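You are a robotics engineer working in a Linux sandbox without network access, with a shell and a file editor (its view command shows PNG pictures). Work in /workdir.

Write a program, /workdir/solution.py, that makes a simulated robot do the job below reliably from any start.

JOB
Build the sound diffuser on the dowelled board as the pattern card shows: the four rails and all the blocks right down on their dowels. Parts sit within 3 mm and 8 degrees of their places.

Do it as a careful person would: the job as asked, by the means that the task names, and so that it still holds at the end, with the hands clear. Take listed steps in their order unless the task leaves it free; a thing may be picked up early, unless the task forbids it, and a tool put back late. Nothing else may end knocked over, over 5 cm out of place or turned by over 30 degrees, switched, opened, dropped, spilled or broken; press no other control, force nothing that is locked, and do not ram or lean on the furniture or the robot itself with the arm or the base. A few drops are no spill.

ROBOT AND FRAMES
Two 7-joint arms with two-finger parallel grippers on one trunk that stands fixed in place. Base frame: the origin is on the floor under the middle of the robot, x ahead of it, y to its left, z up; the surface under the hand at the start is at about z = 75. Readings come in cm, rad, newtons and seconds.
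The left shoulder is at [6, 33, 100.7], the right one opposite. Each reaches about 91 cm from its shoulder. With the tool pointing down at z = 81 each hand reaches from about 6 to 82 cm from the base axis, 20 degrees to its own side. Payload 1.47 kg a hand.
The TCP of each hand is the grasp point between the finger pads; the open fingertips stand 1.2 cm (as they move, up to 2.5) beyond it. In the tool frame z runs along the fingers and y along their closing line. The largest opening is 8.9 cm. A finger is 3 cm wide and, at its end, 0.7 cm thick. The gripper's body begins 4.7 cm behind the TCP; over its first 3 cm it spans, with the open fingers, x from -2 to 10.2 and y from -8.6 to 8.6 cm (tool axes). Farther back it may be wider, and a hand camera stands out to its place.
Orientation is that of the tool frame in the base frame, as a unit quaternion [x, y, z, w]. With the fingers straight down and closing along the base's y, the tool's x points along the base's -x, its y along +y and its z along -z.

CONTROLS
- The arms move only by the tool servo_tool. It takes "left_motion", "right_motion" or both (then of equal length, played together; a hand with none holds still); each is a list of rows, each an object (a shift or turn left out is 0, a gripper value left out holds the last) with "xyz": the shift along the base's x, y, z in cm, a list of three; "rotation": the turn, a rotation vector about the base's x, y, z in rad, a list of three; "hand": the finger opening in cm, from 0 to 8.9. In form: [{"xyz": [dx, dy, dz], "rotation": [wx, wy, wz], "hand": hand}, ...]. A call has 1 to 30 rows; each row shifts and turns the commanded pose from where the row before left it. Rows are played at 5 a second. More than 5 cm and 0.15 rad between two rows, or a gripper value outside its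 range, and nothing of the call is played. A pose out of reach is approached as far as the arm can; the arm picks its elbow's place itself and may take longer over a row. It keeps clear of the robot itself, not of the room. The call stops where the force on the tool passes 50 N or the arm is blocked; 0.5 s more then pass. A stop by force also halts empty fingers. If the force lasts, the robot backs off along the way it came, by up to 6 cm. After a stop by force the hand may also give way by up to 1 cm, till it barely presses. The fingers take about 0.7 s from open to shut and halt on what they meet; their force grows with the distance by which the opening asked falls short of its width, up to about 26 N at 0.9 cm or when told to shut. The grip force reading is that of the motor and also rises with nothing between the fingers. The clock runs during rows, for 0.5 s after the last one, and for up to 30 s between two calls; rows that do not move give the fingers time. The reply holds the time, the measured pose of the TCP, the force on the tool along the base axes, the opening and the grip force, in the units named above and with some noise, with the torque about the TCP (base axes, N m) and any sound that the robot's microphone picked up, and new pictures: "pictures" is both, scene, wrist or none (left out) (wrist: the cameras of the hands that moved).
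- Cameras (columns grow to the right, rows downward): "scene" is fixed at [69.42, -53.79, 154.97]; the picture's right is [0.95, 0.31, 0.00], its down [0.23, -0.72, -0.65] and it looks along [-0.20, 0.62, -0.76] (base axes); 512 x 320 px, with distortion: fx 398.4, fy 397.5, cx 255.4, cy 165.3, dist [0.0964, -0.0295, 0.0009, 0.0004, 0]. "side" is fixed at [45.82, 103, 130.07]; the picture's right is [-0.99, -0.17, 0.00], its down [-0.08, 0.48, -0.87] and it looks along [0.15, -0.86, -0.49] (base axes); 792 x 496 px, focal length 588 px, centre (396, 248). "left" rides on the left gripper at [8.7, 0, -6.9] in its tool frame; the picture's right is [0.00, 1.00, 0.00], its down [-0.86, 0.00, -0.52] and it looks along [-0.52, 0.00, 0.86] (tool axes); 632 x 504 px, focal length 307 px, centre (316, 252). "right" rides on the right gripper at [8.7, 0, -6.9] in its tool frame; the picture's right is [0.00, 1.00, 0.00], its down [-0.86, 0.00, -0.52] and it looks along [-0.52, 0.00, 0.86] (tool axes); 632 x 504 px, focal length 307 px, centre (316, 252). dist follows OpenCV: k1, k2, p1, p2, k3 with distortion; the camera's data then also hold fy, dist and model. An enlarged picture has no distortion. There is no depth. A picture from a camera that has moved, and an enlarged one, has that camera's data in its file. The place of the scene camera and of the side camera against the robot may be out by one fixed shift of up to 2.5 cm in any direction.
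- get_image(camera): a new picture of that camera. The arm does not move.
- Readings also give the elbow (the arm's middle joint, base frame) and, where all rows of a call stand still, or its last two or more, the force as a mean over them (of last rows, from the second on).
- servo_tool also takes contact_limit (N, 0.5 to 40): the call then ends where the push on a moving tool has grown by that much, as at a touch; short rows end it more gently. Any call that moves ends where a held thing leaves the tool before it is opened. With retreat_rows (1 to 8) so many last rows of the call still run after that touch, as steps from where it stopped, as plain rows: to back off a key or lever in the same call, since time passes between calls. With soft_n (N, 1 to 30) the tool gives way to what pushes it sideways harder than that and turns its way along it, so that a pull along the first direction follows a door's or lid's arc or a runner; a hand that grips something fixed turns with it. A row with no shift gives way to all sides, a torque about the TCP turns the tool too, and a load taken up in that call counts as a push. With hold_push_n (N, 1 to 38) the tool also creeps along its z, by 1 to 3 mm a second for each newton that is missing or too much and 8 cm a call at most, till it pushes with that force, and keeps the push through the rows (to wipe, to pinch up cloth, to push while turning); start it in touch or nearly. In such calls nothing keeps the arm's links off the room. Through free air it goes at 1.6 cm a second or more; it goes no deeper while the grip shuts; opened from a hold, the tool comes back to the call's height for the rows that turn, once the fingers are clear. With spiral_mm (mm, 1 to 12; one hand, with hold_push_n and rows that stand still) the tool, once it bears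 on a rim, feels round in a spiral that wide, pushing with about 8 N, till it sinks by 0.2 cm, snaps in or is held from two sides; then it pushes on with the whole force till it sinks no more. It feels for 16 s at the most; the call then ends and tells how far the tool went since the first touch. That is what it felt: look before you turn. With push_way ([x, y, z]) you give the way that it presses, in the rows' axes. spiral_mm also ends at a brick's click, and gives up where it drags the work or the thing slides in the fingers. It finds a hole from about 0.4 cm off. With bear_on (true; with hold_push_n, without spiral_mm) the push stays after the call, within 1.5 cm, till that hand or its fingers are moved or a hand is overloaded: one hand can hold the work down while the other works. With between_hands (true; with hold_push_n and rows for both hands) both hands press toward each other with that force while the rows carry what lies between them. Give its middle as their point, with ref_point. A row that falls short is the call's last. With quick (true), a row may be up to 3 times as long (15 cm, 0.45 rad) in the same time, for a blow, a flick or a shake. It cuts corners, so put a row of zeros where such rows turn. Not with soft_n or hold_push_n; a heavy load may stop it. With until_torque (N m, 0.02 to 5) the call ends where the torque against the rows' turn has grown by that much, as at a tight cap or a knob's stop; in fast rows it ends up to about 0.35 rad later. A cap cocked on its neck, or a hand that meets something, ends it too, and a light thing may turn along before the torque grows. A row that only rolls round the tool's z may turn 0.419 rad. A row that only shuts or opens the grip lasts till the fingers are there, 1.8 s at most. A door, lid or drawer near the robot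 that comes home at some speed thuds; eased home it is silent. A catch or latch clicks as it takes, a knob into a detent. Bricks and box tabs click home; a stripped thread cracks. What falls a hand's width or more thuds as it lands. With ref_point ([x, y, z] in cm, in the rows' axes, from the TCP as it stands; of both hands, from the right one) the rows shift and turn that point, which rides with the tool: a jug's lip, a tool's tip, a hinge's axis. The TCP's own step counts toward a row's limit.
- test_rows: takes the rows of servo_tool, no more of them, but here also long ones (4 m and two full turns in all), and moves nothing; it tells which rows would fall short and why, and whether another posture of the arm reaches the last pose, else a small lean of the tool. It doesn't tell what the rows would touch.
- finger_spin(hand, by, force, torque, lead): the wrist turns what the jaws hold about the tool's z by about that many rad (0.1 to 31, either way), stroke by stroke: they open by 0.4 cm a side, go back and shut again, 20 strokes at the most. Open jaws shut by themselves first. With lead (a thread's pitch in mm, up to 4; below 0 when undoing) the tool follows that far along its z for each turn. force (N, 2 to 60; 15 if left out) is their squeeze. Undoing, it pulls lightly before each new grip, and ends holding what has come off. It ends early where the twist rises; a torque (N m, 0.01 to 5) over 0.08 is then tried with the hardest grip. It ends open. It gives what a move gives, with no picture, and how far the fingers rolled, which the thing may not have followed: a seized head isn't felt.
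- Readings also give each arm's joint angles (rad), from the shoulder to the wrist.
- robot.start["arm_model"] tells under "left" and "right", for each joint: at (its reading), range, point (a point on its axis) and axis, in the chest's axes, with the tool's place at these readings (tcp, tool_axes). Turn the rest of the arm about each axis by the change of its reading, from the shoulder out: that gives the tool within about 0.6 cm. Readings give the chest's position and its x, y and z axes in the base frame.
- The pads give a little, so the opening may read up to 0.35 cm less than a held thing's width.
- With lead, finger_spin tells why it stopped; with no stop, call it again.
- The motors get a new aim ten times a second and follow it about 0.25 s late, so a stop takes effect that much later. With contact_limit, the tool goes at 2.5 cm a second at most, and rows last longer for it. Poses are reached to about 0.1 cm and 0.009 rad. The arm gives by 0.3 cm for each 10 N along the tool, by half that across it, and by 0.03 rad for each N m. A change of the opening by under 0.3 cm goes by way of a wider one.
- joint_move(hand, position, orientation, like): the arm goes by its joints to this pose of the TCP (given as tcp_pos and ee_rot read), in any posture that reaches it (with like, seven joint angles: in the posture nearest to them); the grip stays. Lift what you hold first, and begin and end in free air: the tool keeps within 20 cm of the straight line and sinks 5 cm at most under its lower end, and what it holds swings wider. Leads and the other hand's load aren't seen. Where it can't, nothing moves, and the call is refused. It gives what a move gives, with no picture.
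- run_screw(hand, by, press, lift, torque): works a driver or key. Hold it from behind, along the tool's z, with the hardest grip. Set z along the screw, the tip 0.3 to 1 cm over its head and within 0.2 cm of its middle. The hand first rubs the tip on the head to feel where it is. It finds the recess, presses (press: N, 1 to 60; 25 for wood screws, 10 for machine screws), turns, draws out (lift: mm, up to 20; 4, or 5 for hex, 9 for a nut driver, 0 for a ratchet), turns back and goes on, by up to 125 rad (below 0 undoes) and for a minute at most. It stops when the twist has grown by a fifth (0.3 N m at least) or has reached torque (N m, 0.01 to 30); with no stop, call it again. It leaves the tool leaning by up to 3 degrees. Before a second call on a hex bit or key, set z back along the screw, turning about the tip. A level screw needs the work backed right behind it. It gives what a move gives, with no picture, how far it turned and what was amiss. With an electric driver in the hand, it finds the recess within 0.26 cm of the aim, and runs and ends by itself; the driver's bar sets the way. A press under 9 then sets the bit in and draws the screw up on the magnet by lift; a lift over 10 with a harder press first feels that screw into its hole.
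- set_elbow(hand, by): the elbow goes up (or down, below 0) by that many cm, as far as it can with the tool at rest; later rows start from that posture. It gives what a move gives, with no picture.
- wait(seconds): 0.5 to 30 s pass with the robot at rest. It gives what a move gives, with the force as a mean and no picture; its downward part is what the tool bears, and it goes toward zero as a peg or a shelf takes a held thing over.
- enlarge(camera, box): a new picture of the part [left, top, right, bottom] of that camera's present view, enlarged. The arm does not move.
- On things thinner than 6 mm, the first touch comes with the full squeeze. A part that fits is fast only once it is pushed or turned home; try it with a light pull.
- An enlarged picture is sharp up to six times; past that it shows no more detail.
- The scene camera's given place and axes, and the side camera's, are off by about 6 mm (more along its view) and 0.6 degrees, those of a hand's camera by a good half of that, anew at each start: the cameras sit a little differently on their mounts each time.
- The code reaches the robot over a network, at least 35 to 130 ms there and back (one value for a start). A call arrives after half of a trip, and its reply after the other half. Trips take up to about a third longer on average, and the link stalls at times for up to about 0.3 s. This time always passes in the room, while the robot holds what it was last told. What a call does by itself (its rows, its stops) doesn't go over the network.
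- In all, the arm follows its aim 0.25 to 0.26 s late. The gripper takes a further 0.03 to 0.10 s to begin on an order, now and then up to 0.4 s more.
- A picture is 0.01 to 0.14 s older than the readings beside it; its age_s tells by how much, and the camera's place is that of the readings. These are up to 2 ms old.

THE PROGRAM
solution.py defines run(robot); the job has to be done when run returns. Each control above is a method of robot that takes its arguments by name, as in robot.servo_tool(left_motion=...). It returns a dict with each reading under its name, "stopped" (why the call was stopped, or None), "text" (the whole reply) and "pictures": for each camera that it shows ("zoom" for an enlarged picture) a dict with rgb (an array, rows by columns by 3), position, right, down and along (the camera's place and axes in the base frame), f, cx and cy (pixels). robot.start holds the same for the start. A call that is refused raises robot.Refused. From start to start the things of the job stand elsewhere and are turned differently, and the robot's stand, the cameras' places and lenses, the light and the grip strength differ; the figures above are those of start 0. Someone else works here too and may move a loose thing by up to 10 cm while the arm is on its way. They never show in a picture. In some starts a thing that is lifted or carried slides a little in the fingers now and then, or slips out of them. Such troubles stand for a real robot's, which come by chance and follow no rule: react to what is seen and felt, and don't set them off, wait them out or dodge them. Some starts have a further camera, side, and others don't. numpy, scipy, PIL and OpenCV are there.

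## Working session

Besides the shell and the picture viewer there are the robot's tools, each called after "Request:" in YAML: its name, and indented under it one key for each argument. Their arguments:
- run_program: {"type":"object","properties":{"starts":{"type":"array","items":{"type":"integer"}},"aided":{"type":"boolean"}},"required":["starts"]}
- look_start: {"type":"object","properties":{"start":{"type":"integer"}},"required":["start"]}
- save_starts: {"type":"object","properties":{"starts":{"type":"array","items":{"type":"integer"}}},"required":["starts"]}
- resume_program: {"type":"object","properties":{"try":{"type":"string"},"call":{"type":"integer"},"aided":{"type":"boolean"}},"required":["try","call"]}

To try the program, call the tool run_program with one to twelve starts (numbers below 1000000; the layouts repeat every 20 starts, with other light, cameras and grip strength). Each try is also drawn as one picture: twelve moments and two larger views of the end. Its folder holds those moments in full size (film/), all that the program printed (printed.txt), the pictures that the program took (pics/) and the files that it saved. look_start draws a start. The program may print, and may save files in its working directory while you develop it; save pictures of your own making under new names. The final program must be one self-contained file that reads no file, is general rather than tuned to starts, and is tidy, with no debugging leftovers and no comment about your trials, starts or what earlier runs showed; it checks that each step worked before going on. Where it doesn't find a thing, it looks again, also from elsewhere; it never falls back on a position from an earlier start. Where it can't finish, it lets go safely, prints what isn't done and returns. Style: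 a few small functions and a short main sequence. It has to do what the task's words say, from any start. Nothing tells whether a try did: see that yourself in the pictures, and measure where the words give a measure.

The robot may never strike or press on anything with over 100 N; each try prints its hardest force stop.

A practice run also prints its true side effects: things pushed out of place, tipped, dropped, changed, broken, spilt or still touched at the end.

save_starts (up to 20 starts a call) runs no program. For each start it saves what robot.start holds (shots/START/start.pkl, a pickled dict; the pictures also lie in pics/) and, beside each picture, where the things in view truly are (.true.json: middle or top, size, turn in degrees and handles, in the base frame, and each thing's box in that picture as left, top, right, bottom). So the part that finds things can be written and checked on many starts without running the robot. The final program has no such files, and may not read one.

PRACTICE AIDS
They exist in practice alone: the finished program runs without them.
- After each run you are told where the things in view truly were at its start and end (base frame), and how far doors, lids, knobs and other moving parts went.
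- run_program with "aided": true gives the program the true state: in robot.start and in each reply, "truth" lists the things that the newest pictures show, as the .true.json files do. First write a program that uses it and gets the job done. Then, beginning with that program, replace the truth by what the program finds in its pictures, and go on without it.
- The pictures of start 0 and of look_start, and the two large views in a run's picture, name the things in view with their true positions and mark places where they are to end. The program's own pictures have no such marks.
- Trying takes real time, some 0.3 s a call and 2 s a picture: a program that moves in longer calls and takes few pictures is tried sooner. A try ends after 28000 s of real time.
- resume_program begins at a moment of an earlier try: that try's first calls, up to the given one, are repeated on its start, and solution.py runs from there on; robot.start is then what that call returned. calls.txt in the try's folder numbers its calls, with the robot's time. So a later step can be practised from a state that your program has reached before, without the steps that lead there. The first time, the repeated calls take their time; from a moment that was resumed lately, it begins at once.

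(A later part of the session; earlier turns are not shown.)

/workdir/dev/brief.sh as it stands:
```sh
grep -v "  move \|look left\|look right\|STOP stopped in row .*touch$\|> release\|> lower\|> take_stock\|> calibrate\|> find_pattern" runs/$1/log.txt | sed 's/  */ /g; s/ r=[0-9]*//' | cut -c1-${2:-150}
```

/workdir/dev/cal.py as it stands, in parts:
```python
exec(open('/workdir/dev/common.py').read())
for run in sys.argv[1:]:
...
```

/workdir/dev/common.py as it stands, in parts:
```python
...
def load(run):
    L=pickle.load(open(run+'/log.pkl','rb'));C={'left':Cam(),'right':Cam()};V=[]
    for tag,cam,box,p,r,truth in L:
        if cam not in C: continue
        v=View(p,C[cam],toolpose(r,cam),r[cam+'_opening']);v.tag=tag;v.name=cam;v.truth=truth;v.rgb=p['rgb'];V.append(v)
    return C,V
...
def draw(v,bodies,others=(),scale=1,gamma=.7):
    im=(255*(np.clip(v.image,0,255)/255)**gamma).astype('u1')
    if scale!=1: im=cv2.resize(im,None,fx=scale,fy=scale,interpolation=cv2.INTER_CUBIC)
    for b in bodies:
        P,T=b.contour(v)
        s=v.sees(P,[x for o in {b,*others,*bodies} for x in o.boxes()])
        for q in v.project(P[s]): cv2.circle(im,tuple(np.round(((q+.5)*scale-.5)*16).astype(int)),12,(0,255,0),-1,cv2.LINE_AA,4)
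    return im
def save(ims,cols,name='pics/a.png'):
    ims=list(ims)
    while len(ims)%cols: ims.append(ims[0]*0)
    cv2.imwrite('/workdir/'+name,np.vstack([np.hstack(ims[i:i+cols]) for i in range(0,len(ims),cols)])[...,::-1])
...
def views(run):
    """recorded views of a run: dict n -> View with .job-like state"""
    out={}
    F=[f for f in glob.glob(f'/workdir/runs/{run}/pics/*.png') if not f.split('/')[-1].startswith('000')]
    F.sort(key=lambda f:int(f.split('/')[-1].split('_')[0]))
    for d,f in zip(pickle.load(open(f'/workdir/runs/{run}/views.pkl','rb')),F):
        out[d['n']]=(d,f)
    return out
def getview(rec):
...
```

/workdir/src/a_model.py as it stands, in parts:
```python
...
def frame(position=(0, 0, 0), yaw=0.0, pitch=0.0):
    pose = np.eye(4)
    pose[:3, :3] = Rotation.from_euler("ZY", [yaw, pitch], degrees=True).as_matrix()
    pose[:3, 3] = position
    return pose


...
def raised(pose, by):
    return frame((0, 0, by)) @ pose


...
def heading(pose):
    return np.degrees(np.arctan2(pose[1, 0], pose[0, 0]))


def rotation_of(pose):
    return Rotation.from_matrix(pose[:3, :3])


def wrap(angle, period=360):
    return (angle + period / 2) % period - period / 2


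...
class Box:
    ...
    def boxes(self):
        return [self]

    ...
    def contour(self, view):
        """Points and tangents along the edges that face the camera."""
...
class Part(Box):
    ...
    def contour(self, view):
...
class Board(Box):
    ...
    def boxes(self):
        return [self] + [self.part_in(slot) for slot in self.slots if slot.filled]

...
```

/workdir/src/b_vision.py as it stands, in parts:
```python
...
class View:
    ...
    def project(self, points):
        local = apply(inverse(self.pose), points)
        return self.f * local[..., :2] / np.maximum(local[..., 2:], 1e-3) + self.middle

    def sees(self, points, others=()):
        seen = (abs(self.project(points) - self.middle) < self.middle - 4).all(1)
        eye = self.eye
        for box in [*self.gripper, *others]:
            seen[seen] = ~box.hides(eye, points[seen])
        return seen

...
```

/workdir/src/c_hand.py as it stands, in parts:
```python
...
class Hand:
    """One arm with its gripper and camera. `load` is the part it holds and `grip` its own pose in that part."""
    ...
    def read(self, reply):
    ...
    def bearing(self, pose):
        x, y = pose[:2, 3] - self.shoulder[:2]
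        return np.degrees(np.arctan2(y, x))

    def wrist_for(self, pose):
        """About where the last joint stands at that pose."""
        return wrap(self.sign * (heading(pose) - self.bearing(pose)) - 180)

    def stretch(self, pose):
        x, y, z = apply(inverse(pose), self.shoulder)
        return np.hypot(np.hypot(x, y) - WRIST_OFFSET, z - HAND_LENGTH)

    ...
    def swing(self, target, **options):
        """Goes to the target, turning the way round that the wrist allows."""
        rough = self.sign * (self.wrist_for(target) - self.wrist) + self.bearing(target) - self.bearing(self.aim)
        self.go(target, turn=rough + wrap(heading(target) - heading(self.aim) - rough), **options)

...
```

```bash
cd /workdir && cat > dev/mo.py <<'E'
exec(open('/workdir/dev/common.py').read())
ims=[];C={}
sc=float(sys.argv[1]);cols=int(sys.argv[2]);over=sys.argv[3]=='1'
for a in sys.argv[4:]:
    run,ns=a.split(':')
    R=views(run)
    for n in ns.split(','):
        v=getview(R[int(n)]);im=draw(v,v.things if over else [],scale=1)
        im=cv2.resize(im,None,fx=sc,fy=sc,interpolation=cv2.INTER_AREA if sc<1 else cv2.INTER_CUBIC)
        cv2.putText(im,run[4:]+':'+n,(5,16),0,.55,(255,255,0),2);ims.append(im)
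save(ims,cols)
E
python3 dev/mo.py .7 3 0 013_start0:395,487,489 013_start1:144,146,380 013_start4:60,322,324 013_start13:40,42,44
```

```text
(no output)
```

View /workdir/pics/a.png

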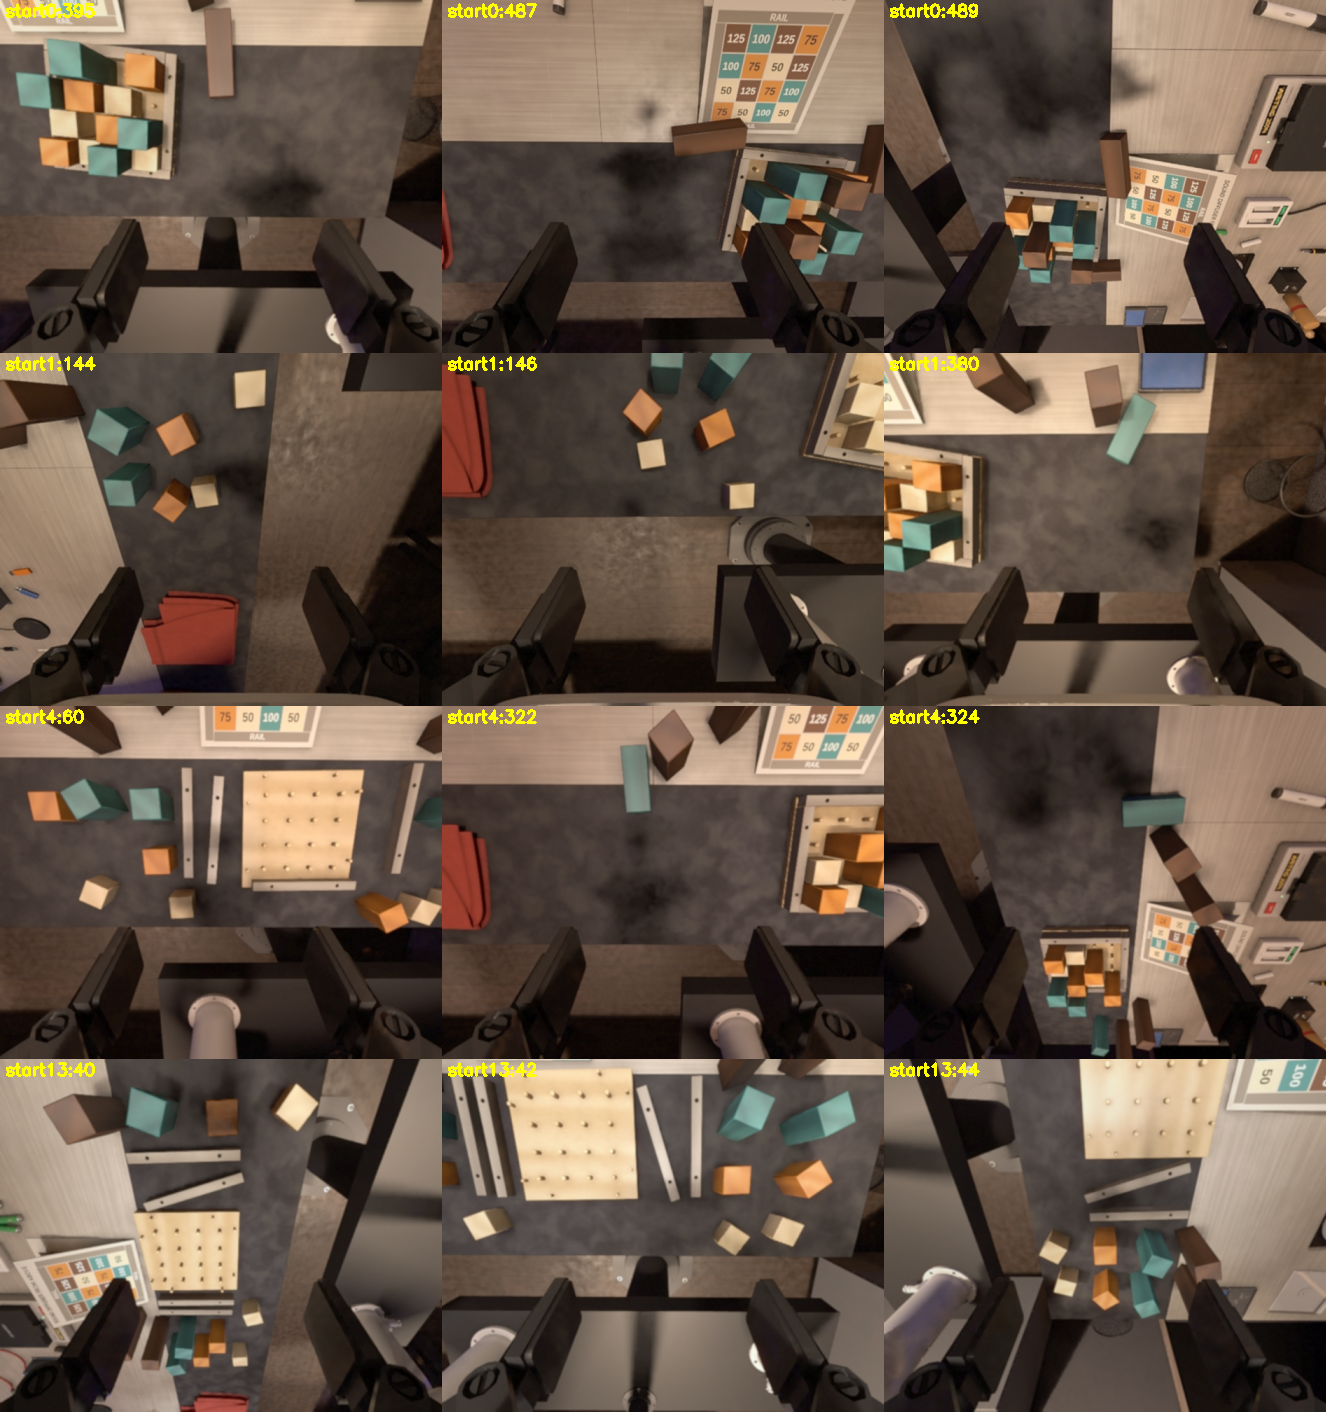

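```bash
cd /workdir && f(){ sed -n "/^\[$2 /,/^\[$3 /p" runs/$1/log.txt | sed 's/  */ /g; s/ r=[0-9]*//' | grep -v "look left\|STOP.*touch\|> lower" | sed 's/ o [0-9.]* q7.*//' | cut -c1-150; }; grep "> pick\|> seat" runs/013_start7/log.txt | sed 's/  */ /g'| cut -c1-140; f 013_start7 76 92; echo;  grep "> pick\|> seat" runs/013_start5/log.txt | sed 's/  */ /g'| cut -c1-140 | head -10; f 013_start5 82 109
```

```text
[28 t=53 r=134] > pick left rail@[46.03 -1.86 76.3 ] [1. 0. 0.] [0. 0. 1.8] [0. 0. 0.] 
[35 t=95 r=168] > seat slot rail [-9.5 -0.8] [0. 0. 0.] [0. 0. 0.] 
[47 t=119 r=204] > pick left rail@[43.45 28.08 76.3 ] [4.7 0. 0. ] [0. 0. 1.8] [180. 0. 0.] 
[53 t=133 r=220] > seat slot rail [-0.8 9.5] [0. 0. 0.] [180. 0. 0.] 
[71 t=161 r=262] > pick left rail@[43.05 -5.48 76.3 ] [-2. 0. 0.] [-4. 0. 2.6] [0. 0. 0.] 
[77 t=177 r=279] > seat slot rail [9.5 0.8] [0. 0. 0.] [0. 0. 0.] 

[28 t=53 r=135] > pick left rail@[58.6 7.32 76.3 ] [0.2 0. 0. ] [0. 0. 1.8] [180. 0. 0.] 
[35 t=96 r=168] > seat slot rail [-9.5 -0.8] [0. 0. 0.] [180. 0. 0.] 
[46 t=116 r=196] > pick left rail@[54.41 38.47 76.3 ] [-5. 0. 0.] [0. 0. 1.8] [180. 0. 0.] 
[52 t=130 r=213] > seat slot rail [-0.8 9.5] [0. 0. 0.] [180. 0. 0.] 
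[63 t=147 r=241] > pick left teal@[59.34 -1.92 80. ] [-3. 0. 0.] [0. 0. 4.] [0. 0. 0.] 
[75 t=176 r=277] > pick left rail@[58.21 3.05 76.3 ] [-0.2 0. 0. ] [0. 0. 1.8] [0. 0. 0.] 
[81 t=188 r=291] > seat slot rail [9.5 0.8] [0. 0. 0.] [0. 0. 0.] 
[129 t=262 r=409] > pick left rail@[63.65 5.73 76.3 ] [51. 0. 0.] [0. 0. 1.8] [0. 0. 0.] 
[135 t=278 r=425] > seat slot rail [9.5 0.8] [0. 0. 0.] [0. 0. 0.] 
[146 t=297 r=450] > pick left teal@[62.9 48.85 80. ] [-27.1 0. 0. ] [0. 0. 4.] [0. 0. 0.] 
[82 t=192] move l [64.55 25.76 92.53] [96.1 -0.5 0. ] err [ 0.14 -0.05 -0.21] [ 0.42 0.24 -0.12] F [ 0. 0.2 -0.3] [ 0.02 -0.01 -0.02]
[83 t=192] fit board 0.90 [55.17 23.8 75.9 ] [6.1 0. 0. ] moved [-0.04 -0.11 0. ] [0. 0. 0.]
[83 t=192] load 0.54 in hand [-0.13 -0. -1.05] [-0. -0.4 0.1] was [-0.06 -0. -1.85] [-0. 0.5 -0. ]
[84 t=197] move l [64.51 25.75 83.05] [96.1 0.4 -0.1] err [ 0.12 0.2 -0.27] [0.46 0.35 0.18] F [-0.3 -0.3 -0.7] [-0.02 0.03 0.03]
[85 t=197] fit board 0.88 [55.14 23.73 75.9 ] [6.1 0. 0. ] moved [-0.03 -0.06 0. ] [0. 0. 0.]
[85 t=197] load 0.48 in hand [-0.13 0.01 -1.07] [ 0.1 -0.7 0. ] was [-0.13 -0. -1.05] [-0. -0.4 0.1]
[86 t=198] move l [64.61 25.7 82.46] [96.1 0.7 -0. ] err [ 0.04 0.11 -0.08] [0.29 0.31 0.25] F [ 1.1 -0.6 -0.8] [0.01 0.02 0. ]
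[87 t=199] move l [64.63 25.69 81.36] [96.1 0.7 -0. ] err [ 0.05 -0.08 0.07] [0.29 0.31 0.25] F [ 0.1 0.5 -0.2] [0.04 0.01 0.02]
[88 t=200] move l [64.63 25.69 81.36] [96.1 0.7 -0. ] err [-0.07 -0.08 0.06] [0.29 0.31 0.25] F [ 0.2 0.7 -0.4] [ 0. -0.01 0.01]
[89 t=201] move l [64.51 25.67 81.16] [96.1 0.7 -0. ] err [ 0.04 -0.07 0.23] [0.62 0.16 0.09] F [ 1.1 -0.4 2.8] [ 0.19 -0.01 -0.04]
[90 t=205] < lower False high 2.19 entry 2.6 off [ 0.07 -0.04] turn [0.9 0.4 0.2] aside [0.12 0.01]
[91 t=206] move l [64.58 25.61 83.06] [96.3 -0.2 0.3] err [-0.16 0.03 -0.54] [ 0. -0. -0.] F [-0.1 0.5 -0.4] [ 0.01 0. -0.01]
[92 t=206] fit board 0.83 [55.14 23.72 75.9 ] [6.2 0. 0. ] moved [-0. -0.01 0. ] [0. 0. 0.]
[92 t=206] load 0.51 in hand [-0.14 0.01 -1.13] [ 0.1 -0.9 -0. ] was [-0.13 0.01 -1.07] [ 0.1 -0.7 0. ]
[93 t=208] move l [64.61 25.71 82.53] [96.1 0.9 0. ] err [-0.11 0.1 -0.28] [-0.32 0.1 0.34] F [-0.1 0.1 -1.7] [-0.01 0.02 0.02]
[94 t=209] move l [64.61 25.72 81.43] [96.1 0.9 0. ] err [ 0.09 -0.11 0.02] [-0.24 0.18 0.41] F [-0.1 -0.3 -0.7] [ 0.05 0.02 -0.04]
[94 t=209] < lower False high 2.22 entry 2.6 off [ 0.2 -0.1] turn [-0.2 0.2 0.4] aside [0.12 0.01]
[95 t=210] move l [64.7 25.61 83.13] [96.1 0.9 0. ] err [-0.03 0.02 0.08] [-0.32 0.1 0.34] F [-0.1 -0.3 -0.2] [-0.04 0.02 -0.02]
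[96 t=210] fit board 0.83 [55.14 23.74 75.9 ] [6.2 0. 0. ] moved [-0. 0.02 0. ] [-0. 0. 0.]
[96 t=210] load 0.47 in hand [-0.13 -0.02 -1.12] [ 0.1 -0.8 -0. ] was [-0.14 0.01 -1.13] [ 0.1 -0.9 -0. ]
[97 t=212] move l [64.74 25.72 82.52] [96.1 0.8 0. ] err [ 0.02 0.12 -0.02] [-0.45 0.06 0.33] F [ 0.5 -0.3 -0.5] [ 0. -0.03 0.01]
[98 t=213] move l [64.74 25.74 81.42] [96.1 0.8 0. ] err [-0.07 -0.08 0.03] [-0.45 0.06 0.25] F [ 0.2 -0.1 -0.3] [0. 0. 0.01]
[99 t=214] move l [64.74 25.74 81.42] [96.1 0.8 0. ] err [-0.07 -0.08 0.04] [-0.45 0.06 0.25] F [ 0. 0. -0.6] [0.02 0.01 0.01]
[100 t=215] move l [64.62 25.73 81.22] [96.1 0.8 0. ] err [0.07 0.02 0.19] [-0.21 0.15 0.41] F [-0.5 0.5 3. ] [0.15 0.04 0.04]
[101 t=219] < lower False high 2.09 entry 2.6 off [0.13 0.05] turn [ 0.4 -0.1 0.2] aside [0.12 0.01]
[102 t=220] move l [64.74 25.74 83.12] [96.3 0.4 -0.1] err [-0.14 -0.05 -0.26] [-0.43 0.38 0.08] F [-0.6 0. -0.4] [-0.02 0.01 0. ]
[103 t=220] fit board 0.85 [55.16 23.74 75.9 ] [6.1 0. 0. ] moved [ 0.01 -0.01 0. ] [-0. 0. 0.]
[103 t=220] load 0.51 in hand [-0.16 -0.01 -1.1 ] [ 0.1 -0.9 -0.1] was [-0.13 -0.02 -1.12] [ 0.1 -0.8 -0. ]
[104 t=221] move l [64.46 25.73 82.5 ] [96.1 0.9 0.1] err [-0.11 -0.05 -0.21] [-0.41 0.44 0.26] F [-0.6 -0.1 -0.7] [-0.02 0. 0. ]
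[105 t=223] move l [64.47 25.75 81.4 ] [96.1 0.9 0.1] err [-0.01 0.04 -0.21] [-0.41 0.44 0.26] F [-0.7 0.1 -0.7] [0. 0.02 0.06]
[106 t=224] move l [64.47 25.75 81.4 ] [96.1 0.9 0.1] err [ 0.02 0.06 -0.11] [-0.42 0.6 0.42] F [-2. 0.2 -1. ] [-0.08 0.05 0.11]
[107 t=225] move l [64.36 25.74 81.2 ] [96.1 0.9 0.1] err [ 0.03 0.06 -0.06] [-0.41 0.44 0.26] F [ 0.4 -0.2 -1.5] [-0.01 0.01 0.01]
[108 t=228] < lower False high 0.71 entry 2.6 off [0.01 0.06] turn [-0.2 0.3 0.1] aside [0.12 0.01]
[109 t=230] move l [64.36 25.79 83.1 ] [96.2 1.1 0.4] err [-0.13 0.01 -0.36] [ 0.14 0.33 -0.09] F [ 0.5 0.4 -0.5] [ 0. -0.02 -0.01]
```

```bash
cd /workdir && for s in 2 3 7 4 13; do echo == $s; grep "> seat slot rail\|lower \(True\|False\)\|load \|fit board\|> pick.*rail" runs/013_start$s/log.txt | awk '/> seat slot rail/{n++} n<=4' | awk '/> pick/{p=$0;next} /> seat/{print p; print; next} /fit board/{b=$0;next} /load/{l=$0;next} {print b; print l; print}' | sed 's/  */ /g; s/ r=[0-9]*//; s/ t=[0-9]*//; s/moved.*//; s/was.*//; s/entry.*off/off/; s/aside.*//; s/75.9 //; s/0\. 0\. *\]/]/g' | awk '/fit board/{printf "%s", $0; next} /load/{sub(/^[^ ]* /,""); printf "%s",$0; next} /lower/{sub(/^[^ ]* < lower/,""); print; next} /pick/{printf "%s",$0;next} {print}' | head -14 | cut -c1-220; done
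```

```text
== 2
[29] > pick left rail@[58.87 -6.84 76.3 ] [0.4 ] [0. 0. 1.8] [0. ] [36] > seat slot rail [-9.5 -0.8] [0. ] [0. ] 
[41] fit board 0.98 [53.5 8.57 ] [3.6 ] load 0.86 in hand [-0.1 -0.07 -1.91] [-0.1 -0.2 0.1]  True high -0.08 off [ 0.08 -0.06] turn [-0.4 -0.3 -0.3] 
[48] > pick left rail@[54.72 23.55 76.3 ] [-2.3 ] [0. 0. 1.8] [180. ] [54] > seat slot rail [-0.8 9.5] [0. ] [180. ] 
[58] fit board 0.98 [53.57 8.51 ] [3.6 ] load 0.84 in hand [ 0.19 -0.02 -1.9 ] [179.9 0.1 -0.1]  False high 1.23 off [0.02 0.05] turn [ 0.2 -0.4 0.4] 
[65] fit board 0.99 [53.59 8.52 ] [3.6 ] load 0.86 in hand [ 0.17 -0.01 -1.89] [180. 0. -0.1]  True high -0.10 off [ 0.01 -0.06] turn [ 0.2 -0.1 -0.2] 
[84] > pick left rail@[56.03 27.66 76.3 ] [1.3 ] [0. 0. 1.8] [180. ] [90] > seat slot rail [9.5 0.8] [0. ] [180. ] 
[94] fit board 0.91 [53.56 8.43 ] [3.6 ] load 0.86 in hand [-0.13 0.01 -1.78] [180. -0.5 -0. ]  False high 0.42 off [-0.06 0.06] turn [ 0.1 -0. -0.1] 
[101] fit board 0.84 [53.53 8.42 ] [3.6 ] load 0.72 in hand [-0.09 0.08 -1.69] [179.9 0.7 -0. ]  False high 1.34 off [0.06 0.07] turn [ 0.8 -0. 0.5] 
[108] fit board 0.94 [53.53 8.43 ] [3.7 ] load 0.89 in hand [-0.2 0.05 -1.73] [180. -0.6 -0. ]  False high 1.35 off [0.1 0.04] turn [-0.1 0.6 -0.1] 
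[115] fit board 0.89 [53.53 8.44 ] [3.7 ] load 0.88 in hand [-0.15 0.07 -1.76] [180. -0.6 -0.1]  True high -0.08 off [ 0.05 -0.04] turn [ 0. 0.1 -0.1] 
[135] > pick left rail@[ 61.52 -10.98 76.3 ] [-0.9 ] [-4. 0. 1.8] [0. ] [142] > seat slot rail [ 0.8 -9.5] [0. ] [180. ] 
[146] fit board 0.95 [53.54 8.47 ] [3.5 ] load 0.87 in hand [ 4.05 0. -1.6 ] [-0.1 -0.5 0. ]  True high -0.07 off [0.07 0.02] turn [-0.3 0.1 0.1] 
[163] fit board 0.82 [53.6 8.5 75.9] [3.6 ] load 0.90 in hand [ 0.29 -0.02 -1.75] [-0. -1. 0.6]  True high -0.13 off [-0.06 -0.02] turn [-0.5 0.9 -0.2] 
[180] fit board 0.70 [53.57 8.43 ] [3.8 ] load 0.76 in hand [-0.25 0.06 -1.48] [-179.4 -1.4 -0.3]  True high -0.04 off [-0.06 -0.07] turn [ 0.3 -0. 0.2] 
== 3
[30] > pick left rail@[62.84 9.26 76.3 ] [3.2 ] [0. 0. 1.8] [180. ] [37] > seat slot rail [-0.8 9.5] [0. ] [180. ] 
[41] fit board 0.99 [54.86 24.72 ] [2.6 ] load 0.86 in hand [ 0.02 -0.05 -1.89] [-180. -0. -0.1]  True high -0.10 off [ 0.07 -0.04] turn [-0. -0.2 0.1] 
[48] > pick left rail@[56.8 42.44 76.3 ] [5.1 ] [0. 0. 1.8] [180. ] [54] > seat slot rail [9.5 0.8] [0. ] [180. ] 
[58] fit board 0.94 [54.85 24.68 ] [2.6 ] load 0.86 in hand [-0.12 0.04 -1.78] [-179.9 -0.7 -0. ]  False high 1.37 off [ 0.21 -0.04] turn [-0.1 -0.1 0. ] 
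[65] fit board 0.86 [54.85 24.65 ] [2.7 ] load 0.90 in hand [-0.11 0.04 -1.81] [-179.9 -0.7 -0. ]  True high -0.07 off [ 0.02 -0.07] turn [-0.1 0.1 -0.1] 
[72] > pick left rail@[56.75 37.84 76.3 ] [0.1 ] [0. 0. 1.8] [180. ] [78] > seat slot rail [-9.5 -0.8] [0. ] [180. ] 
[82] fit board 0.90 [54.83 24.7 ] [2.6 ] load 0.52 in hand [ 0.05 -0.02 -1.14] [179.8 -7.7 0.1]  False high 2.21 off [-0. -0.04] turn [-0. -0.5 -0.1] 
[88] fit board 0.95 [54.81 24.72 ] [2.5 ] load 0.37 in hand [ 0.82 -0.04 -1.29] [179.6 -12. 0.2]  False high 1.53 off [ 0.05 -0.1 ] turn [ 0.5 -0.5 -0.2] 
[95] fit board 0.88 [54.61 24.93 ] [1.3 ] load 0.50 in hand [ 0.17 -0.03 -1.17] [179.7 -10.9 0.2]  False high 2.54 off [-0. -0.09] turn [0. 0.5 0.3] 
[99] fit board 0.89 [54.56 24.94 ] [1.3 ] load 0.54 in hand [-0.15 -0.06 -1.82] [179.7 -6.5 0.2]  False high 1.30 off [0.07 0.1 ] turn [0.6 0.3 0.7] 
[106] fit board 0.94 [54.58 24.93 ] [1.3 ] load 0.82 in hand [ 0.01 -0.09 -1.82] [-179.9 -6.7 0.1]  True high -0.02 off [ 0.02 -0.04] turn [ 0.2 0.1 -0.2] 
[125] > pick left rail@[59.35 3.91 76.3 ] [3.1 ] [0. 0. 1.8] [0. ] [131] > seat slot rail [ 0.8 -9.5] [0. ] [180. ] 
[135] fit board 0.72 [54.58 24.94 ] [1. ] load 0.88 in hand [ 0.02 -0.04 -2.02] [ 0.1 0. -0. ]  True high -0.09 off [0.04 0.02] turn [ 0.2 -0.1 0.2] 
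[152] fit board 0.67 [54.67 24.94 ] [1.1 ] load 0.78 in hand [-0.02 -0.01 -1.57] [-0.3 -1.8 -0.5]  True high -0.07 off [0.09 0.05] turn [ 0.8 -0.4 -0. ] 
== 7
[28] > pick left rail@[46.03 -1.86 76.3 ] [1. ] [0. 0. 1.8] [0. ] [35] > seat slot rail [-9.5 -0.8] [0. ] [0. ] 
[40] fit board 0.98 [45.11 11.47 ] [-1.1 ] load 0.84 in hand [-0.02 0.03 -1.8 ] [-0.2 -0.1 0. ]  True high -0.07 off [0.02 0.05] turn [-0.2 -0.1 -0.2] 
[47] > pick left rail@[43.45 28.08 76.3 ] [4.7 ] [0. 0. 1.8] [180. ] [53] > seat slot rail [-0.8 9.5] [0. ] [180. ] 
[57] fit board 0.99 [45.19 11.46 ] [-1.2 ] load 0.73 in hand [-0.32 -0.06 -1.89] [179.8 0.6 0. ]  False high 1.40 off [0. 0.02] turn [ 0.4 0.1 -0.1] 
[64] fit board 0.99 [45.19 11.43 ] [-1.2 ] load 0.84 in hand [-0.07 -0.03 -1.96] [179.9 0.9 0. ]  True high -0.08 off [0.02 0.01] turn [-0.1 0.4 -0.1] 
[71] > pick left rail@[43.05 -5.48 76.3 ] [-2. ] [-4. 0. 2.6] [0. ] [77] > seat slot rail [9.5 0.8] [0. ] [0. ] 
[81] fit board 0.97 [45.18 11.38 ] [-1.2 ] load 0.57 in hand [ 3.62 -0.01 -1.19] [ 0.2 -2.8 -0.3]  False high 2.70 off [ 0.16 -0.06] turn [ 0.7 -0.1 0.2] 
[85] fit board 0.97 [45.21 11.37 ] [-1.2 ] load 0.54 in hand [ 3.66 -0. -1.13] [ 0.2 -4.6 -0.4]  False high 2.57 off [0.12 0.01] turn [ 1.2 -0.3 0.4] 
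[89] fit board 0.97 [45.2 11.36 ] [-1.2 ] load 0.57 in hand [ 3.63 -0.03 -0.95] [ 0.1 -5.7 -0.4]  False high 2.68 off [0.16 0.07] turn [ 1.5 -0.2 0.4] 
[93] fit board 0.97 [45.21 11.35 ] [-1.2 ] load 0.58 in hand [ 3.69 -0.03 -1.18] [ 0. -5.8 -0.5]  False high 2.44 off [ 0.08 -0.03] turn [ 1.7 -0.4 0.3] 
[97] fit board 0.99 [45.19 11.35 ] [-1.2 ] load 0.51 in hand [ 3.59 -0.04 -0.88] [ 0.1 -6.3 -0.5]  False high 2.71 off [ 0.24 -0.08] turn [ 2. -0.2 0.3] 
[101] fit board 0.97 [45.2 11.37 ] [-1.2 ] load 0.56 in hand [ 3.8 -0.06 -1.46] [ 0.1 -5.4 -0.6]  False high 0.75 off [-0.03 -0.01] turn [ 1.3 -0.7 0.3] 
== 4
[28] > pick left rail@[55.48 2.88 76.3 ] [0.8 ] [0. 0. 1.8] [0. ] [35] > seat slot rail [-9.5 -0.8] [0. ] [0. ] 
[40] fit board 0.94 [50.03 17.33 ] [0.6 ] load 0.84 in hand [ 0. 0.06 -2.08] [-0.4 -0.6 0.1]  True high -0.12 off [ 0.07 -0. ] turn [-0.2 -0.3 -0.2] 
[47] > pick left rail@[49.7 32.68 76.3 ] [-6.3 ] [0. 0. 1.8] [180. ] [53] > seat slot rail [9.5 0.8] [0. ] [180. ] 
[62] > pick left rail@[49.87 32.64 76.3 ] [-4.7 ] [0. 0. 1.8] [180. ] [68] > seat slot rail [-0.8 9.5] [0. ] [180. ] 
[72] fit board 0.87 [50.08 17.32 ] [0.6 ] load 0.90 in hand [ 0.06 -0.04 -1.96] [179.7 0.8 -0. ]  True high -0.22 off [ 0.01 -0.06] turn [0.1 0.4 0.3] 
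[79] > pick left rail@[51.81 -1.45 76.3 ] [0.3 ] [-4. 0. 1.8] [0. ] [85] > seat slot rail [9.5 0.8] [0. ] [0. ] 
[89] fit board 0.64 [50.15 17.2 ] [0.5 ] load 0.85 in hand [ 3.74 -0.13 -2.07] [-0.2 0.3 -0.6]  True high -0.13 off [-0.04 -0.04] turn [ 0.1 -0.1 0.1] 
== 13
[44] > pick left rail@[50.7 -5.29 76.3 ] [17.9 ] [0. 0. 1.8] [0. ] [51] > seat slot rail [-0.8 9.5] [0. ] [0. ] 
[55] fit board 0.99 [52.11 9.29 ] [1. ] load 0.87 in hand [-0.06 -0.07 -1.82] [-0. -0.1 0. ]  True high -0.05 off [-0.05 0.05] turn [0.2 ] 
[62] > pick left rail@[51.57 23.15 76.3 ] [0.8 ] [0. 0. 1.8] [180. ] [68] > seat slot rail [ 0.8 -9.5] [0. ] [180. ] 
[72] fit board 0.96 [52.13 9.28 ] [1. ] load 0.89 in hand [ 0.06 0.01 -1.79] [-179.9 -0.3 -0. ]  True high -0.03 off [0.05 0.02] turn [0.1 0.2 0.1] 
[79] > pick left rail@[ 51.81 -11.5 76.3 ] [2. ] [-2. 0. 1.8] [0. ] [85] > seat slot rail [-9.5 -0.8] [0. ] [0. ] 
[90] fit board 0.84 [52.11 9.28 ] [1.1 ] load 0.93 in hand [ 2.05 0.01 -1.7 ] [ 0. -0.4 -0.3]  True high -0.02 off [ 0.02 -0.02] turn [ 0.1 0.2 -0.1] 
[109] > pick left rail@[51.93 26.78 76.3 ] [0. ] [0. 0. 1.8] [180. ] [115] > seat slot rail [9.5 0.8] [0. ] [180. ] 
[119] fit board 0.93 [52.14 9.31 ] [1. ] load 0.63 in hand [ 0.43 -0.05 -1.88] [179.7 -3. 0. ]  False high 3.26 off [0.23 0.11] turn [-0.4 -0.1 -0.2] 
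[123] fit board 0.95 [52.13 9.3 ] [1. ] load 0.91 in hand [ 0.06 -0.06 -2.19] [179.9 -0.4 0. ]  True high -0.05 off [0.01 0.01] turn [-0.1 -] 
[140] fit board 0.91 [52.13 9.26 ] [1. ] load 0.79 in hand [ 0.07 -0.08 -1.61] [-0.4 -2. -0.2]  False high 0.51 off [0.02 0.11] turn [ 0.3 0.1 -0.2] 
[147] fit board 0.91 [52.11 9.27 ] [1. ] load 0.82 in hand [ 0.05 -0.05 -1.62] [-0.5 -2.1 -0.1]  True high -0.06 off [0.01 0.09] turn [0.6 0. 0.1] 
[164] fit board 0.80 [52.11 9.31 ] [1. ] load 0.89 in hand [ 0.06 -0.07 -2.12] [-90.4 0.1 0.5]  True high -0.06 off [-0.01 -0. ] turn [-0.1 0.1 0.2] 
```

```bash
cd /workdir && sed -n '/^\[60 /,/^\[63 /p' runs/013_start2/log.txt | sed 's/  */ /g; s/ r=[0-9]*//' | cut -c1-150; cat > solution.py <<'E'
import numpy as np
from scipy.spatial.transform import Rotation as R
np.set_printoptions(suppress=True,precision=2,linewidth=200)
def run(robot):
    p0=np.array(robot.start['left_tcp_pos']); q0=R.from_quat(robot.start['left_ee_rot']); last=robot.start
    c=p0
    print(p0)
    def call(rows,tag,**k):
        nonlocal last
        t=last['time']; last=r=robot.servo_tool(left_motion=rows,**k)
        if tag: print(tag,np.array(r['left_tcp_pos'])-c,np.degrees((R.from_quat(r['left_ee_rot'])*q0.inv()).as_rotvec()).round(1),np.round(r.get('left_mean force',r['left_force']),1) if k else '',r['left_wrist_torque'] if k else '',(r['stopped'] or '')[:30],end='\n' if k else ' ')
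        return r
    def go(p,tag='',n=3,still=2,**k):
        d=(p-last['left_tcp_pos'])/n; w=(q0*R.from_quat(last['left_ee_rot']).inv()).as_rotvec()/n
        return call([{'xyz':list(d),'rotation':list(w)}]*n+[{'xyz':[0,0,0]}]*still,tag,**k)
    Z={'xyz':[0,0,0]}
    for n in 6,12:
      for off in (0,0),(.1,0),(.2,0),(-.1,0),(-.2,0),(0,.1),(0,.2),(0,-.1),(0,-.2),(.1,.1),(-.1,-.1):
        go(np.r_[last['left_tcp_pos'][:2],p0[2]+.5],n=6)
        go(c+[*off,0],f'{n} {off}')
        r=call([Z]*16,'->',hold_push_n=n,soft_n=1,push_way=[0,0,-1])
E
```

```text
[60 t=147] move l [52.35 18.04 82.2 ] [-176.3 0.1 -0.1] err [-0.07 0.13 0.01] [ 0.27 -0.09 0.33] F [ 1.1 0.2 -0.8] [-0.05 0.04 -0.02] o 1.6 q7 19 22 s
[61 t=148] move l [52.35 18.04 82.2 ] [-176.3 0.1 -0.1] err [-0.12 -0.01 0.02] [ 0.27 -0.09 0.33] F [ 0.6 -1.3 -0.3] [-0.03 0.02 0. ] o 1.6 q7 19 22 s
[62 t=149] move l [52.36 17.92 82. ] [-176.3 0.1 -0.1] err [-0.1 0.09 0.03] [ 0.27 -0.09 0.33] F [ 0.1 -0.4 -1.8] [-0.01 0.03 0.02] o 1.6 q7 19 22 st 
[63 t=153] < lower False high 1.23 entry 2.6 off [0.02 0.05] turn [ 0.2 -0.4 0.4] aside [-0.01 0.12]
```

Request:
resume_program:
  try: "013_start2"
  call: 62

```text
start 2: the program ran to its end; ended at 313 s after 66 calls; force stops 0; side effects: diffuser rail is still touched; picture: runs/014_start2/film.png
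truly, at the start (base frame, cm): dowelled board middle [53.6, 8.5, 76.7], turned -86.0 degrees; edge rail middle [56.1, 27.7, 76.3], turned 1.0 degrees; edge rail middle [54.8, 23.6, 76.3], turned -2.0 degrees; edge rail middle [58.9, -6.9, 76.3], turned 0.0 degrees; edge rail middle [61.6, -10.9, 76.3], turned -1.0 degrees; short diffuser block middle [40.0, 43.3, 77.5], turned -109.0 degrees; short diffuser block middle [41.4, 31.9, 77.5], turned -67.0 degrees; short diffuser block middle [45.7, -17.2, 77.5], turned -110.0 degrees; short diffuser block middle [56.9, -36.3, 77.5], turned 134.0 degrees; middle diffuser block middle [50.5, 41.2, 78.8], turned -77.0 degrees; middle diffuser block middle [49.6, 33.1, 78.8], turned -92.0 degrees; middle diffuser block middle [40.9, -9.6, 78.8], turned -93.0 degrees; middle diffuser block middle [53.2, -24.3, 78.8], turned -50.0 degrees; long diffuser block middle [58.0, 46.0, 80.0], turned -103.0 degrees; long diffuser block middle [58.0, 33.7, 80.0], turned -93.0 degrees; long diffuser block middle [58.3, -17.0, 80.0], turned -104.0 degrees
truly, at the end (base frame, cm): dowelled board middle [53.2, 8.7, 76.7], turned -85.0 degrees; edge rail middle [56.1, 27.7, 76.3], turned 1.0 degrees; edge rail middle [52.3, 17.9, 79.5], turned 3.0 degrees; edge rail middle [43.9, 7.1, 78.1], turned -85.0 degrees; edge rail middle [61.6, -10.9, 76.3], turned -1.0 degrees; short diffuser block middle [40.0, 43.3, 77.5], turned -109.0 degrees; short diffuser block middle [41.4, 31.9, 77.5], turned -67.0 degrees; short diffuser block middle [45.7, -17.2, 77.5], turned -110.0 degrees; short diffuser block middle [56.9, -36.3, 77.5], turned 134.0 degrees; middle diffuser block middle [50.5, 41.2, 78.8], turned -77.0 degrees; middle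 diffuser block middle [49.6, 33.1, 78.8], turned -92.0 degrees; middle diffuser block middle [40.9, -9.6, 78.8], turned -93.0 degrees; middle diffuser block middle [53.2, -24.3, 78.8], turned -50.0 degrees; long diffuser block middle [58.0, 46.0, 80.0], turned -103.0 degrees; long diffuser block middle [58.0, 33.7, 80.0], turned -93.0 degrees; long diffuser block middle [58.3, -17.0, 80.0], turned -104.0 degrees
   -0.77] [0.2 0.  0. ] [-0.6  0.4  4.2] [0.04, 0.03, 0.0] 
6 (-0.1, 0) [-0.08  0.08  0.12] [-0.   0.3  0. ]    -> [-0.04 -0.09 -2.03] [-0.3  0.7  0.1] [ 0.5 -0.6  1.7] [0.0, 0.0, 0.06] 
6 (-0.2, 0) [-0.13  0.01  0.  ] [ 0.1 -0.2 -0. ]    -> [-0.05 -0.09 -2.17] [-0.5  0.1 -0. ] [ 0.1 -0.6  2.1] [0.03, -0.35, 0.02] 
6 (0, 0.1) [0.09 0.12 0.12] [ 0.2 -0.3  0.2]    -> [ 0.13  0.08 -0.78] [0.1 0.  0.2] [-0.4  0.2  4.1] [-0.01, 0.11, 0.02] 
6 (0, 0.2) [-0.01  0.15  0.07] [ 0.1  0.1 -0.2]    -> [ 0.09  0.15 -0.78] [0.1 0.1 0. ] [-0.4  0.4  4. ] [0.02, 0.04, 0.0] 
6 (0, -0.1) [ 0.06 -0.14  0.06] [-0.3 -0.1 -0.3]    -> [ 0.08 -0.15 -0.78] [-0.1 -0.1 -0.3] [-0.4  0.4  4.2] [0.0, 0.04, 0.01] 
6 (0, -0.2) [ 0.08 -0.2   0.01] [ 0.1  0.  -0.1]    -> [ 0.03 -0.05 -0.78] [-0.6 -0.   0.6] [-0.5  1.1  4.3] [0.03, 0.16, -0.15] 
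6 (0.1, 0.1) [ 0.25  0.08 -0.03] [ 0.2 -0.1  0. ]    -> [ 0.29  0.   -0.77] [ 0.2 -0.1  0.1] [-0.4  0.4  4.5] [-0.04, 0.08, -0.01] 
6 (-0.1, -0.1) [-0.18 -0.15  0.06] [-0.1 -0.2 -0. ]    -> [-0.21 -0.05 -2.19] [ 0.1 -0.1  0.2] [-0.1  1.2  2.1] [-0.05, 0.03, 0.01] 
12 (0, 0) [-0.19  0.07 -0.18] [ 0.1 -0.1 -0.2]    -> [-0.23  0.1  -1.32] [-0.4  1.8  0. ] [-0.6  0.6  8.8] [-0.05, 0.34, 0.02] 
12 (0.1, 0) [ 0.15 -0.1   0.1 ] [-0.   0.1  0. ]    -> [ 0.33 -0.15 -0.88] [ 0.1 -1.   0.1] [-1.   0.2  9.4] [0.05, 0.03, 0.02] 
12 (0.2, 0) [0.15 0.   0.05] [0.2 0.1 0. ]    -> [ 0.37 -0.07 -0.88] [ 0.1 -0.7  0.1] [-0.2  0.4  9.5] [0.04, -0.04, 0.0] 
12 (-0.1, 0) [-0.06  0.06  0.05] [0.3 0.  0.1]    -> [ 0.08  0.02 -0.92] [ 0.2 -0.5  0.1] [-0.9  0.2  9.7] [-0.04, 0.03, 0.03] 
12 (-0.2, 0) [-0.22 -0.05 -0.09] [-0.1 -0.  -0. ]    -> [-0.15 -0.07 -0.89] [-0.1 -0.1 -0. ] [-1.1  0.4 10.1] [0.04, 0.12, -0.05] 
12 (0, 0.1) [-0.1   0.05  0.03] [0.1 0.1 0. ]    -> [ 0.02  0.06 -0.9 ] [-0.5 -0.   0.1] [-1.2  0.3  9.9] [0.03, 0.05, -0.03] 
12 (0, 0.2) [-0.04  0.13 -0.05] [ 0.3  0.4 -0.2]    -> [ 0.16  0.09 -0.9 ] [0.1 0.1 0. ] [-0.5  0.2  9.8] [-0.02, 0.02, 0.01] 
12 (0, -0.1) [-0.09 -0.06  0.04] [-0.3 -0.2 -0.1]    -> [ 0.03 -0.1  -0.92] [-0.2 -0.1 -0. ] [-0.4  0.4  9.6] [0.0, -0.02, 0.03] 
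12 (0, -0.2) [-0.03 -0.25  0.05] [0.3 0.1 0. ]    -> [ 0.06 -0.23 -0.92] [ 0.1  0.  -0.1] [-0.6  0.   9.7] [0.06, 0.0, 0.02] 
12 (0.1, 0.1) [ 0.12  0.11 -0.05] [-0.2 -0.1 -0.1]    -> [ 0.24  0.09 -0.9 ] [-0.3 -0.  -0.1] [-0.9  0.2  9.9] [-0.01, -0.1, 0.04] 
12 (-0.1, -0.1) [-0.05 -0.12 -0.1 ] [ 0.2  0.2 -0.1]    -> [ 0.14 -0.18 -0.93] [ 0.1  0.1 -0.1] [-1.1  0.1  9.9] [0.01, 0.0, 0.04]
```

```bash
cd /workdir && head -8 runs/014_start2/printed.txt
```

```text
[52.21 18.05 81.99]
6 (0, 0) [-0.05 -0.01 -0.03] [0. 0. 0.]    -> [ 0.05  0.01 -0.77] [-0.1 -0.  -0. ] [-0.5  0.2  4.5] [-0.06, 0.06, 0.0] 
6 (0.1, 0) [-0.01  0.02  0.01] [0. 0. 0.]    -> [ 0.02 -0.16 -2.16] [-0.1 -0.  -0. ] [-0.5 -0.8  2.5] [-0.05, 0.05, 0.0] 
6 (0.2, 0) [ 0.11 -0.05  0.11] [0. 0. 0.]    -> [ 0.18  0.   -0.77] [0.2 0.  0. ] [-0.6  0.4  4.2] [0.04, 0.03, 0.0] 
6 (-0.1, 0) [-0.08  0.08  0.12] [-0.   0.3  0. ]    -> [-0.04 -0.09 -2.03] [-0.3  0.7  0.1] [ 0.5 -0.6  1.7] [0.0, 0.0, 0.06] 
6 (-0.2, 0) [-0.13  0.01  0.  ] [ 0.1 -0.2 -0. ]    -> [-0.05 -0.09 -2.17] [-0.5  0.1 -0. ] [ 0.1 -0.6  2.1] [0.03, -0.35, 0.02] 
6 (0, 0.1) [0.09 0.12 0.12] [ 0.2 -0.3  0.2]    -> [ 0.13  0.08 -0.78] [0.1 0.  0.2] [-0.4  0.2  4.1] [-0.01, 0.11, 0.02] 
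6 (0, 0.2) [-0.01  0.15  0.07] [ 0.1  0.1 -0.2]    -> [ 0.09  0.15 -0.78] [0.1 0.1 0. ] [-0.4  0.4  4. ] [0.02, 0.04, 0.0] 
```

```bash
cd /workdir && grep "^\[5[68] .*load\|^\[79 .*load" runs/013_start2/log.txt runs/013_start7/log.txt | cut -c1-200; cat > dev/ld.py <<'E'
exec(open('/workdir/dev/common.py').read())
ims=[]
for a in sys.argv[1:]:
    run,ns=a.split(':');R=views(run)
    for n in ns.split(','):
        v=getview(R[int(n)]);S=2.0
        im=cv2.resize((255*(v.rgb/255)**.7).astype('u1'),None,fx=S,fy=S,interpolation=cv2.INTER_CUBIC)
        P,T=v.load.contour(v); s=v.sees(P,v.load.boxes())
        for q in v.project(P[s]): cv2.circle(im,tuple(np.round(((q+.5)*S-.5)*16).astype(int)),20,(255,0,0),-1,cv2.LINE_AA,4)
        im=im[:,int(230*S):int(400*S)].copy(); cv2.putText(im,run[9:]+':'+n,(5,20),0,.7,(255,255,0),2);ims.append(im)
save(ims,len(ims))
E
python3 dev/ld.py 013_start2:56 013_start7:55,79 013_start5:83 013_start3:80
```

```text
runs/013_start2/log.txt:[56 t=140 r=218]    load 0.89 in hand [ 0.17 -0.03 -1.9 ] [179.9   0.1  -0. ] was [ 0.16  0.   -1.81] [180.    0.1  -0. ]
runs/013_start2/log.txt:[58 t=144 r=225]    load 0.84 in hand [ 0.19 -0.02 -1.9 ] [179.9   0.1  -0.1] was [ 0.17 -0.03 -1.9 ] [179.9   0.1  -0. ]
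runs/013_start7/log.txt:[79 t=180 r=285]    load 0.61 in hand [ 3.64  0.01 -1.22] [ 0.1 -2.7  0.3] was [ 4.13  0.   -2.66] [-0.   0.1 -0. ]
```

View /workdir/pics/a.png

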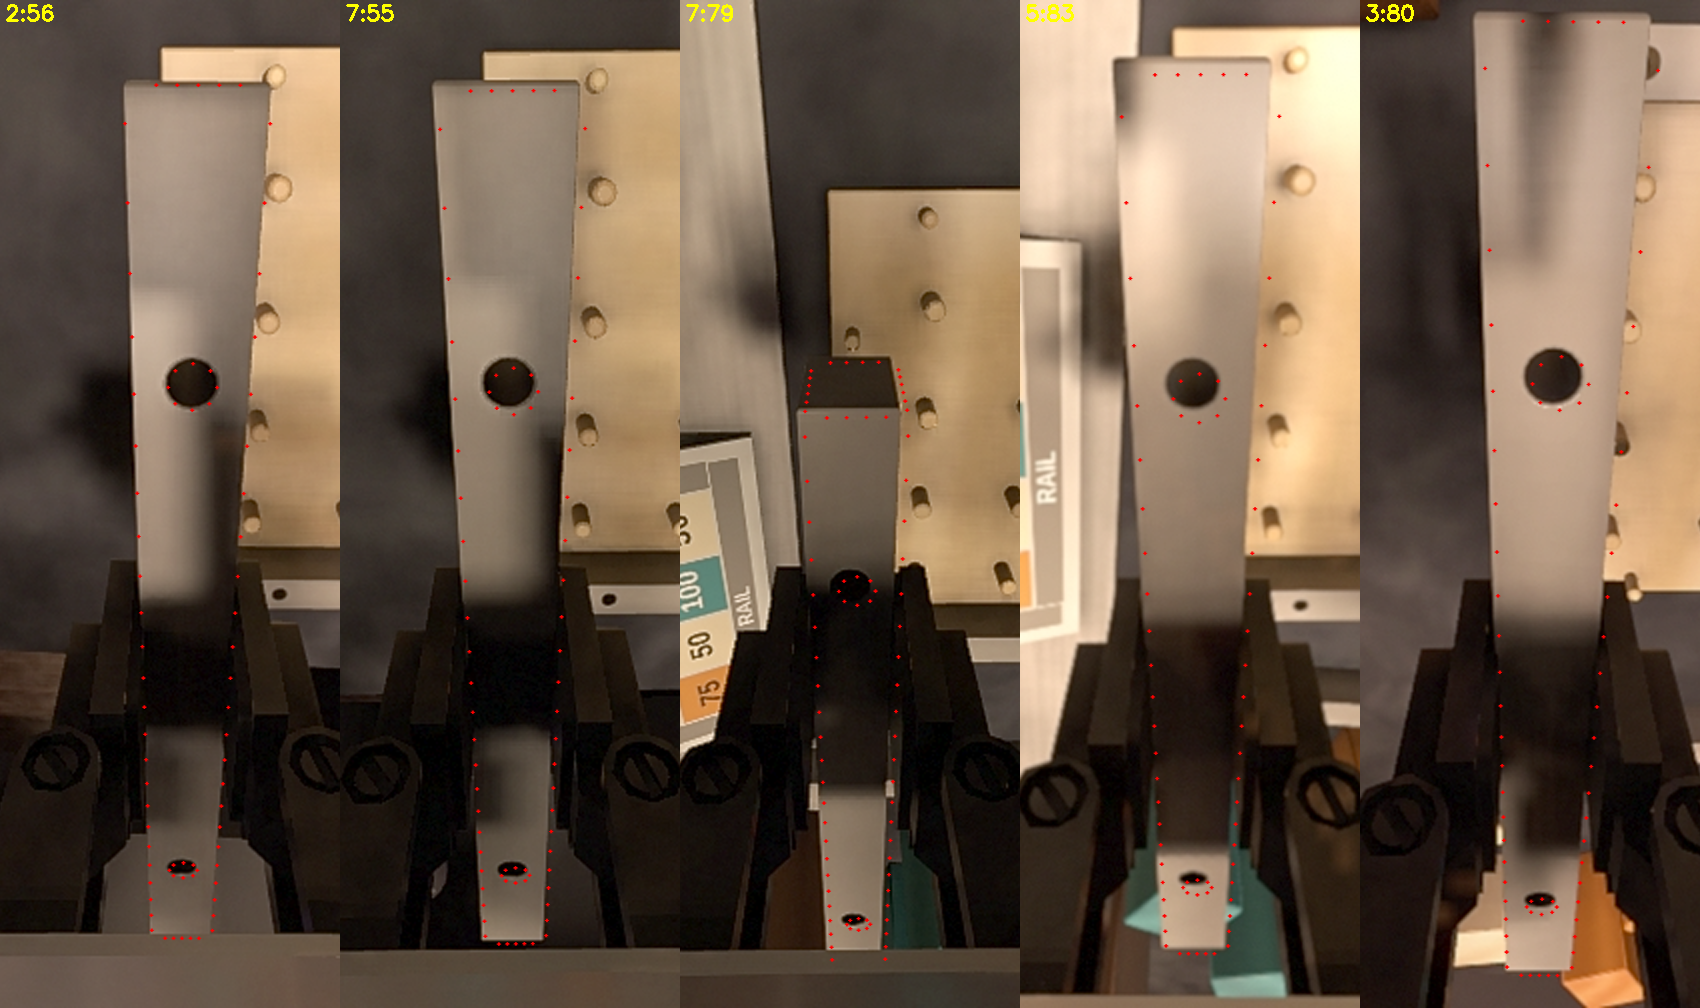

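```bash
cd /workdir && cat src/a_model.py src/b_vision.py src/c_hand.py > solution.py && cat >> solution.py <<'E'
import pickle
def run(robot):
    h=Hand(robot,'left'); h.swing(frame((45,20,100),180))
    pickle.dump(robot.start['arm_model'],open('arm.pkl','wb'))
    def rows(a,b):
        out=[]
        rough = h.sign * (h.wrist_for(b) - h.wrist_for(a)) + h.bearing(b) - h.bearing(a)
        turn=rough + wrap(heading(b) - heading(a) - rough)
        mid=frame(b[:3,3]+(0,0,12),heading(a)+turn/2); 
        mid2=frame(b[:3,3]+(0,0,12),heading(b)); top=raised(b,12)
        P=[a,mid,mid2,top,b]
        return [{'xyz':(q[:3,3]-p[:3,3]).tolist(),'rotation':(rotation_of(q)*rotation_of(p).inv()).as_rotvec().tolist()} for p,q in zip(P,P[1:])]
    out=[];k=0
    for x,y in (36,33),(50,33),(62,33),(72,33),(50,-5):
        for yaw in range(0,360,45):
            for pitch in -60,-45,45,60:
                b=frame((x,y,79),yaw,pitch); b=frame((x,y,79),yaw+h.bearing(b),pitch)
                if yaw==0: continue
                r=robot.test_rows(left_motion=rows(h.aim,b))
                out.append((x,y,yaw,pitch,h.stretch(b),h.stretch(raised(b,12)),h.wrist_for(b),r['text']))
                if k<2: print({a:v for a,v in r.items()}); k+=1
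    pickle.dump(out,open('t.pkl','wb'))
E
```

```text
(no output)
```

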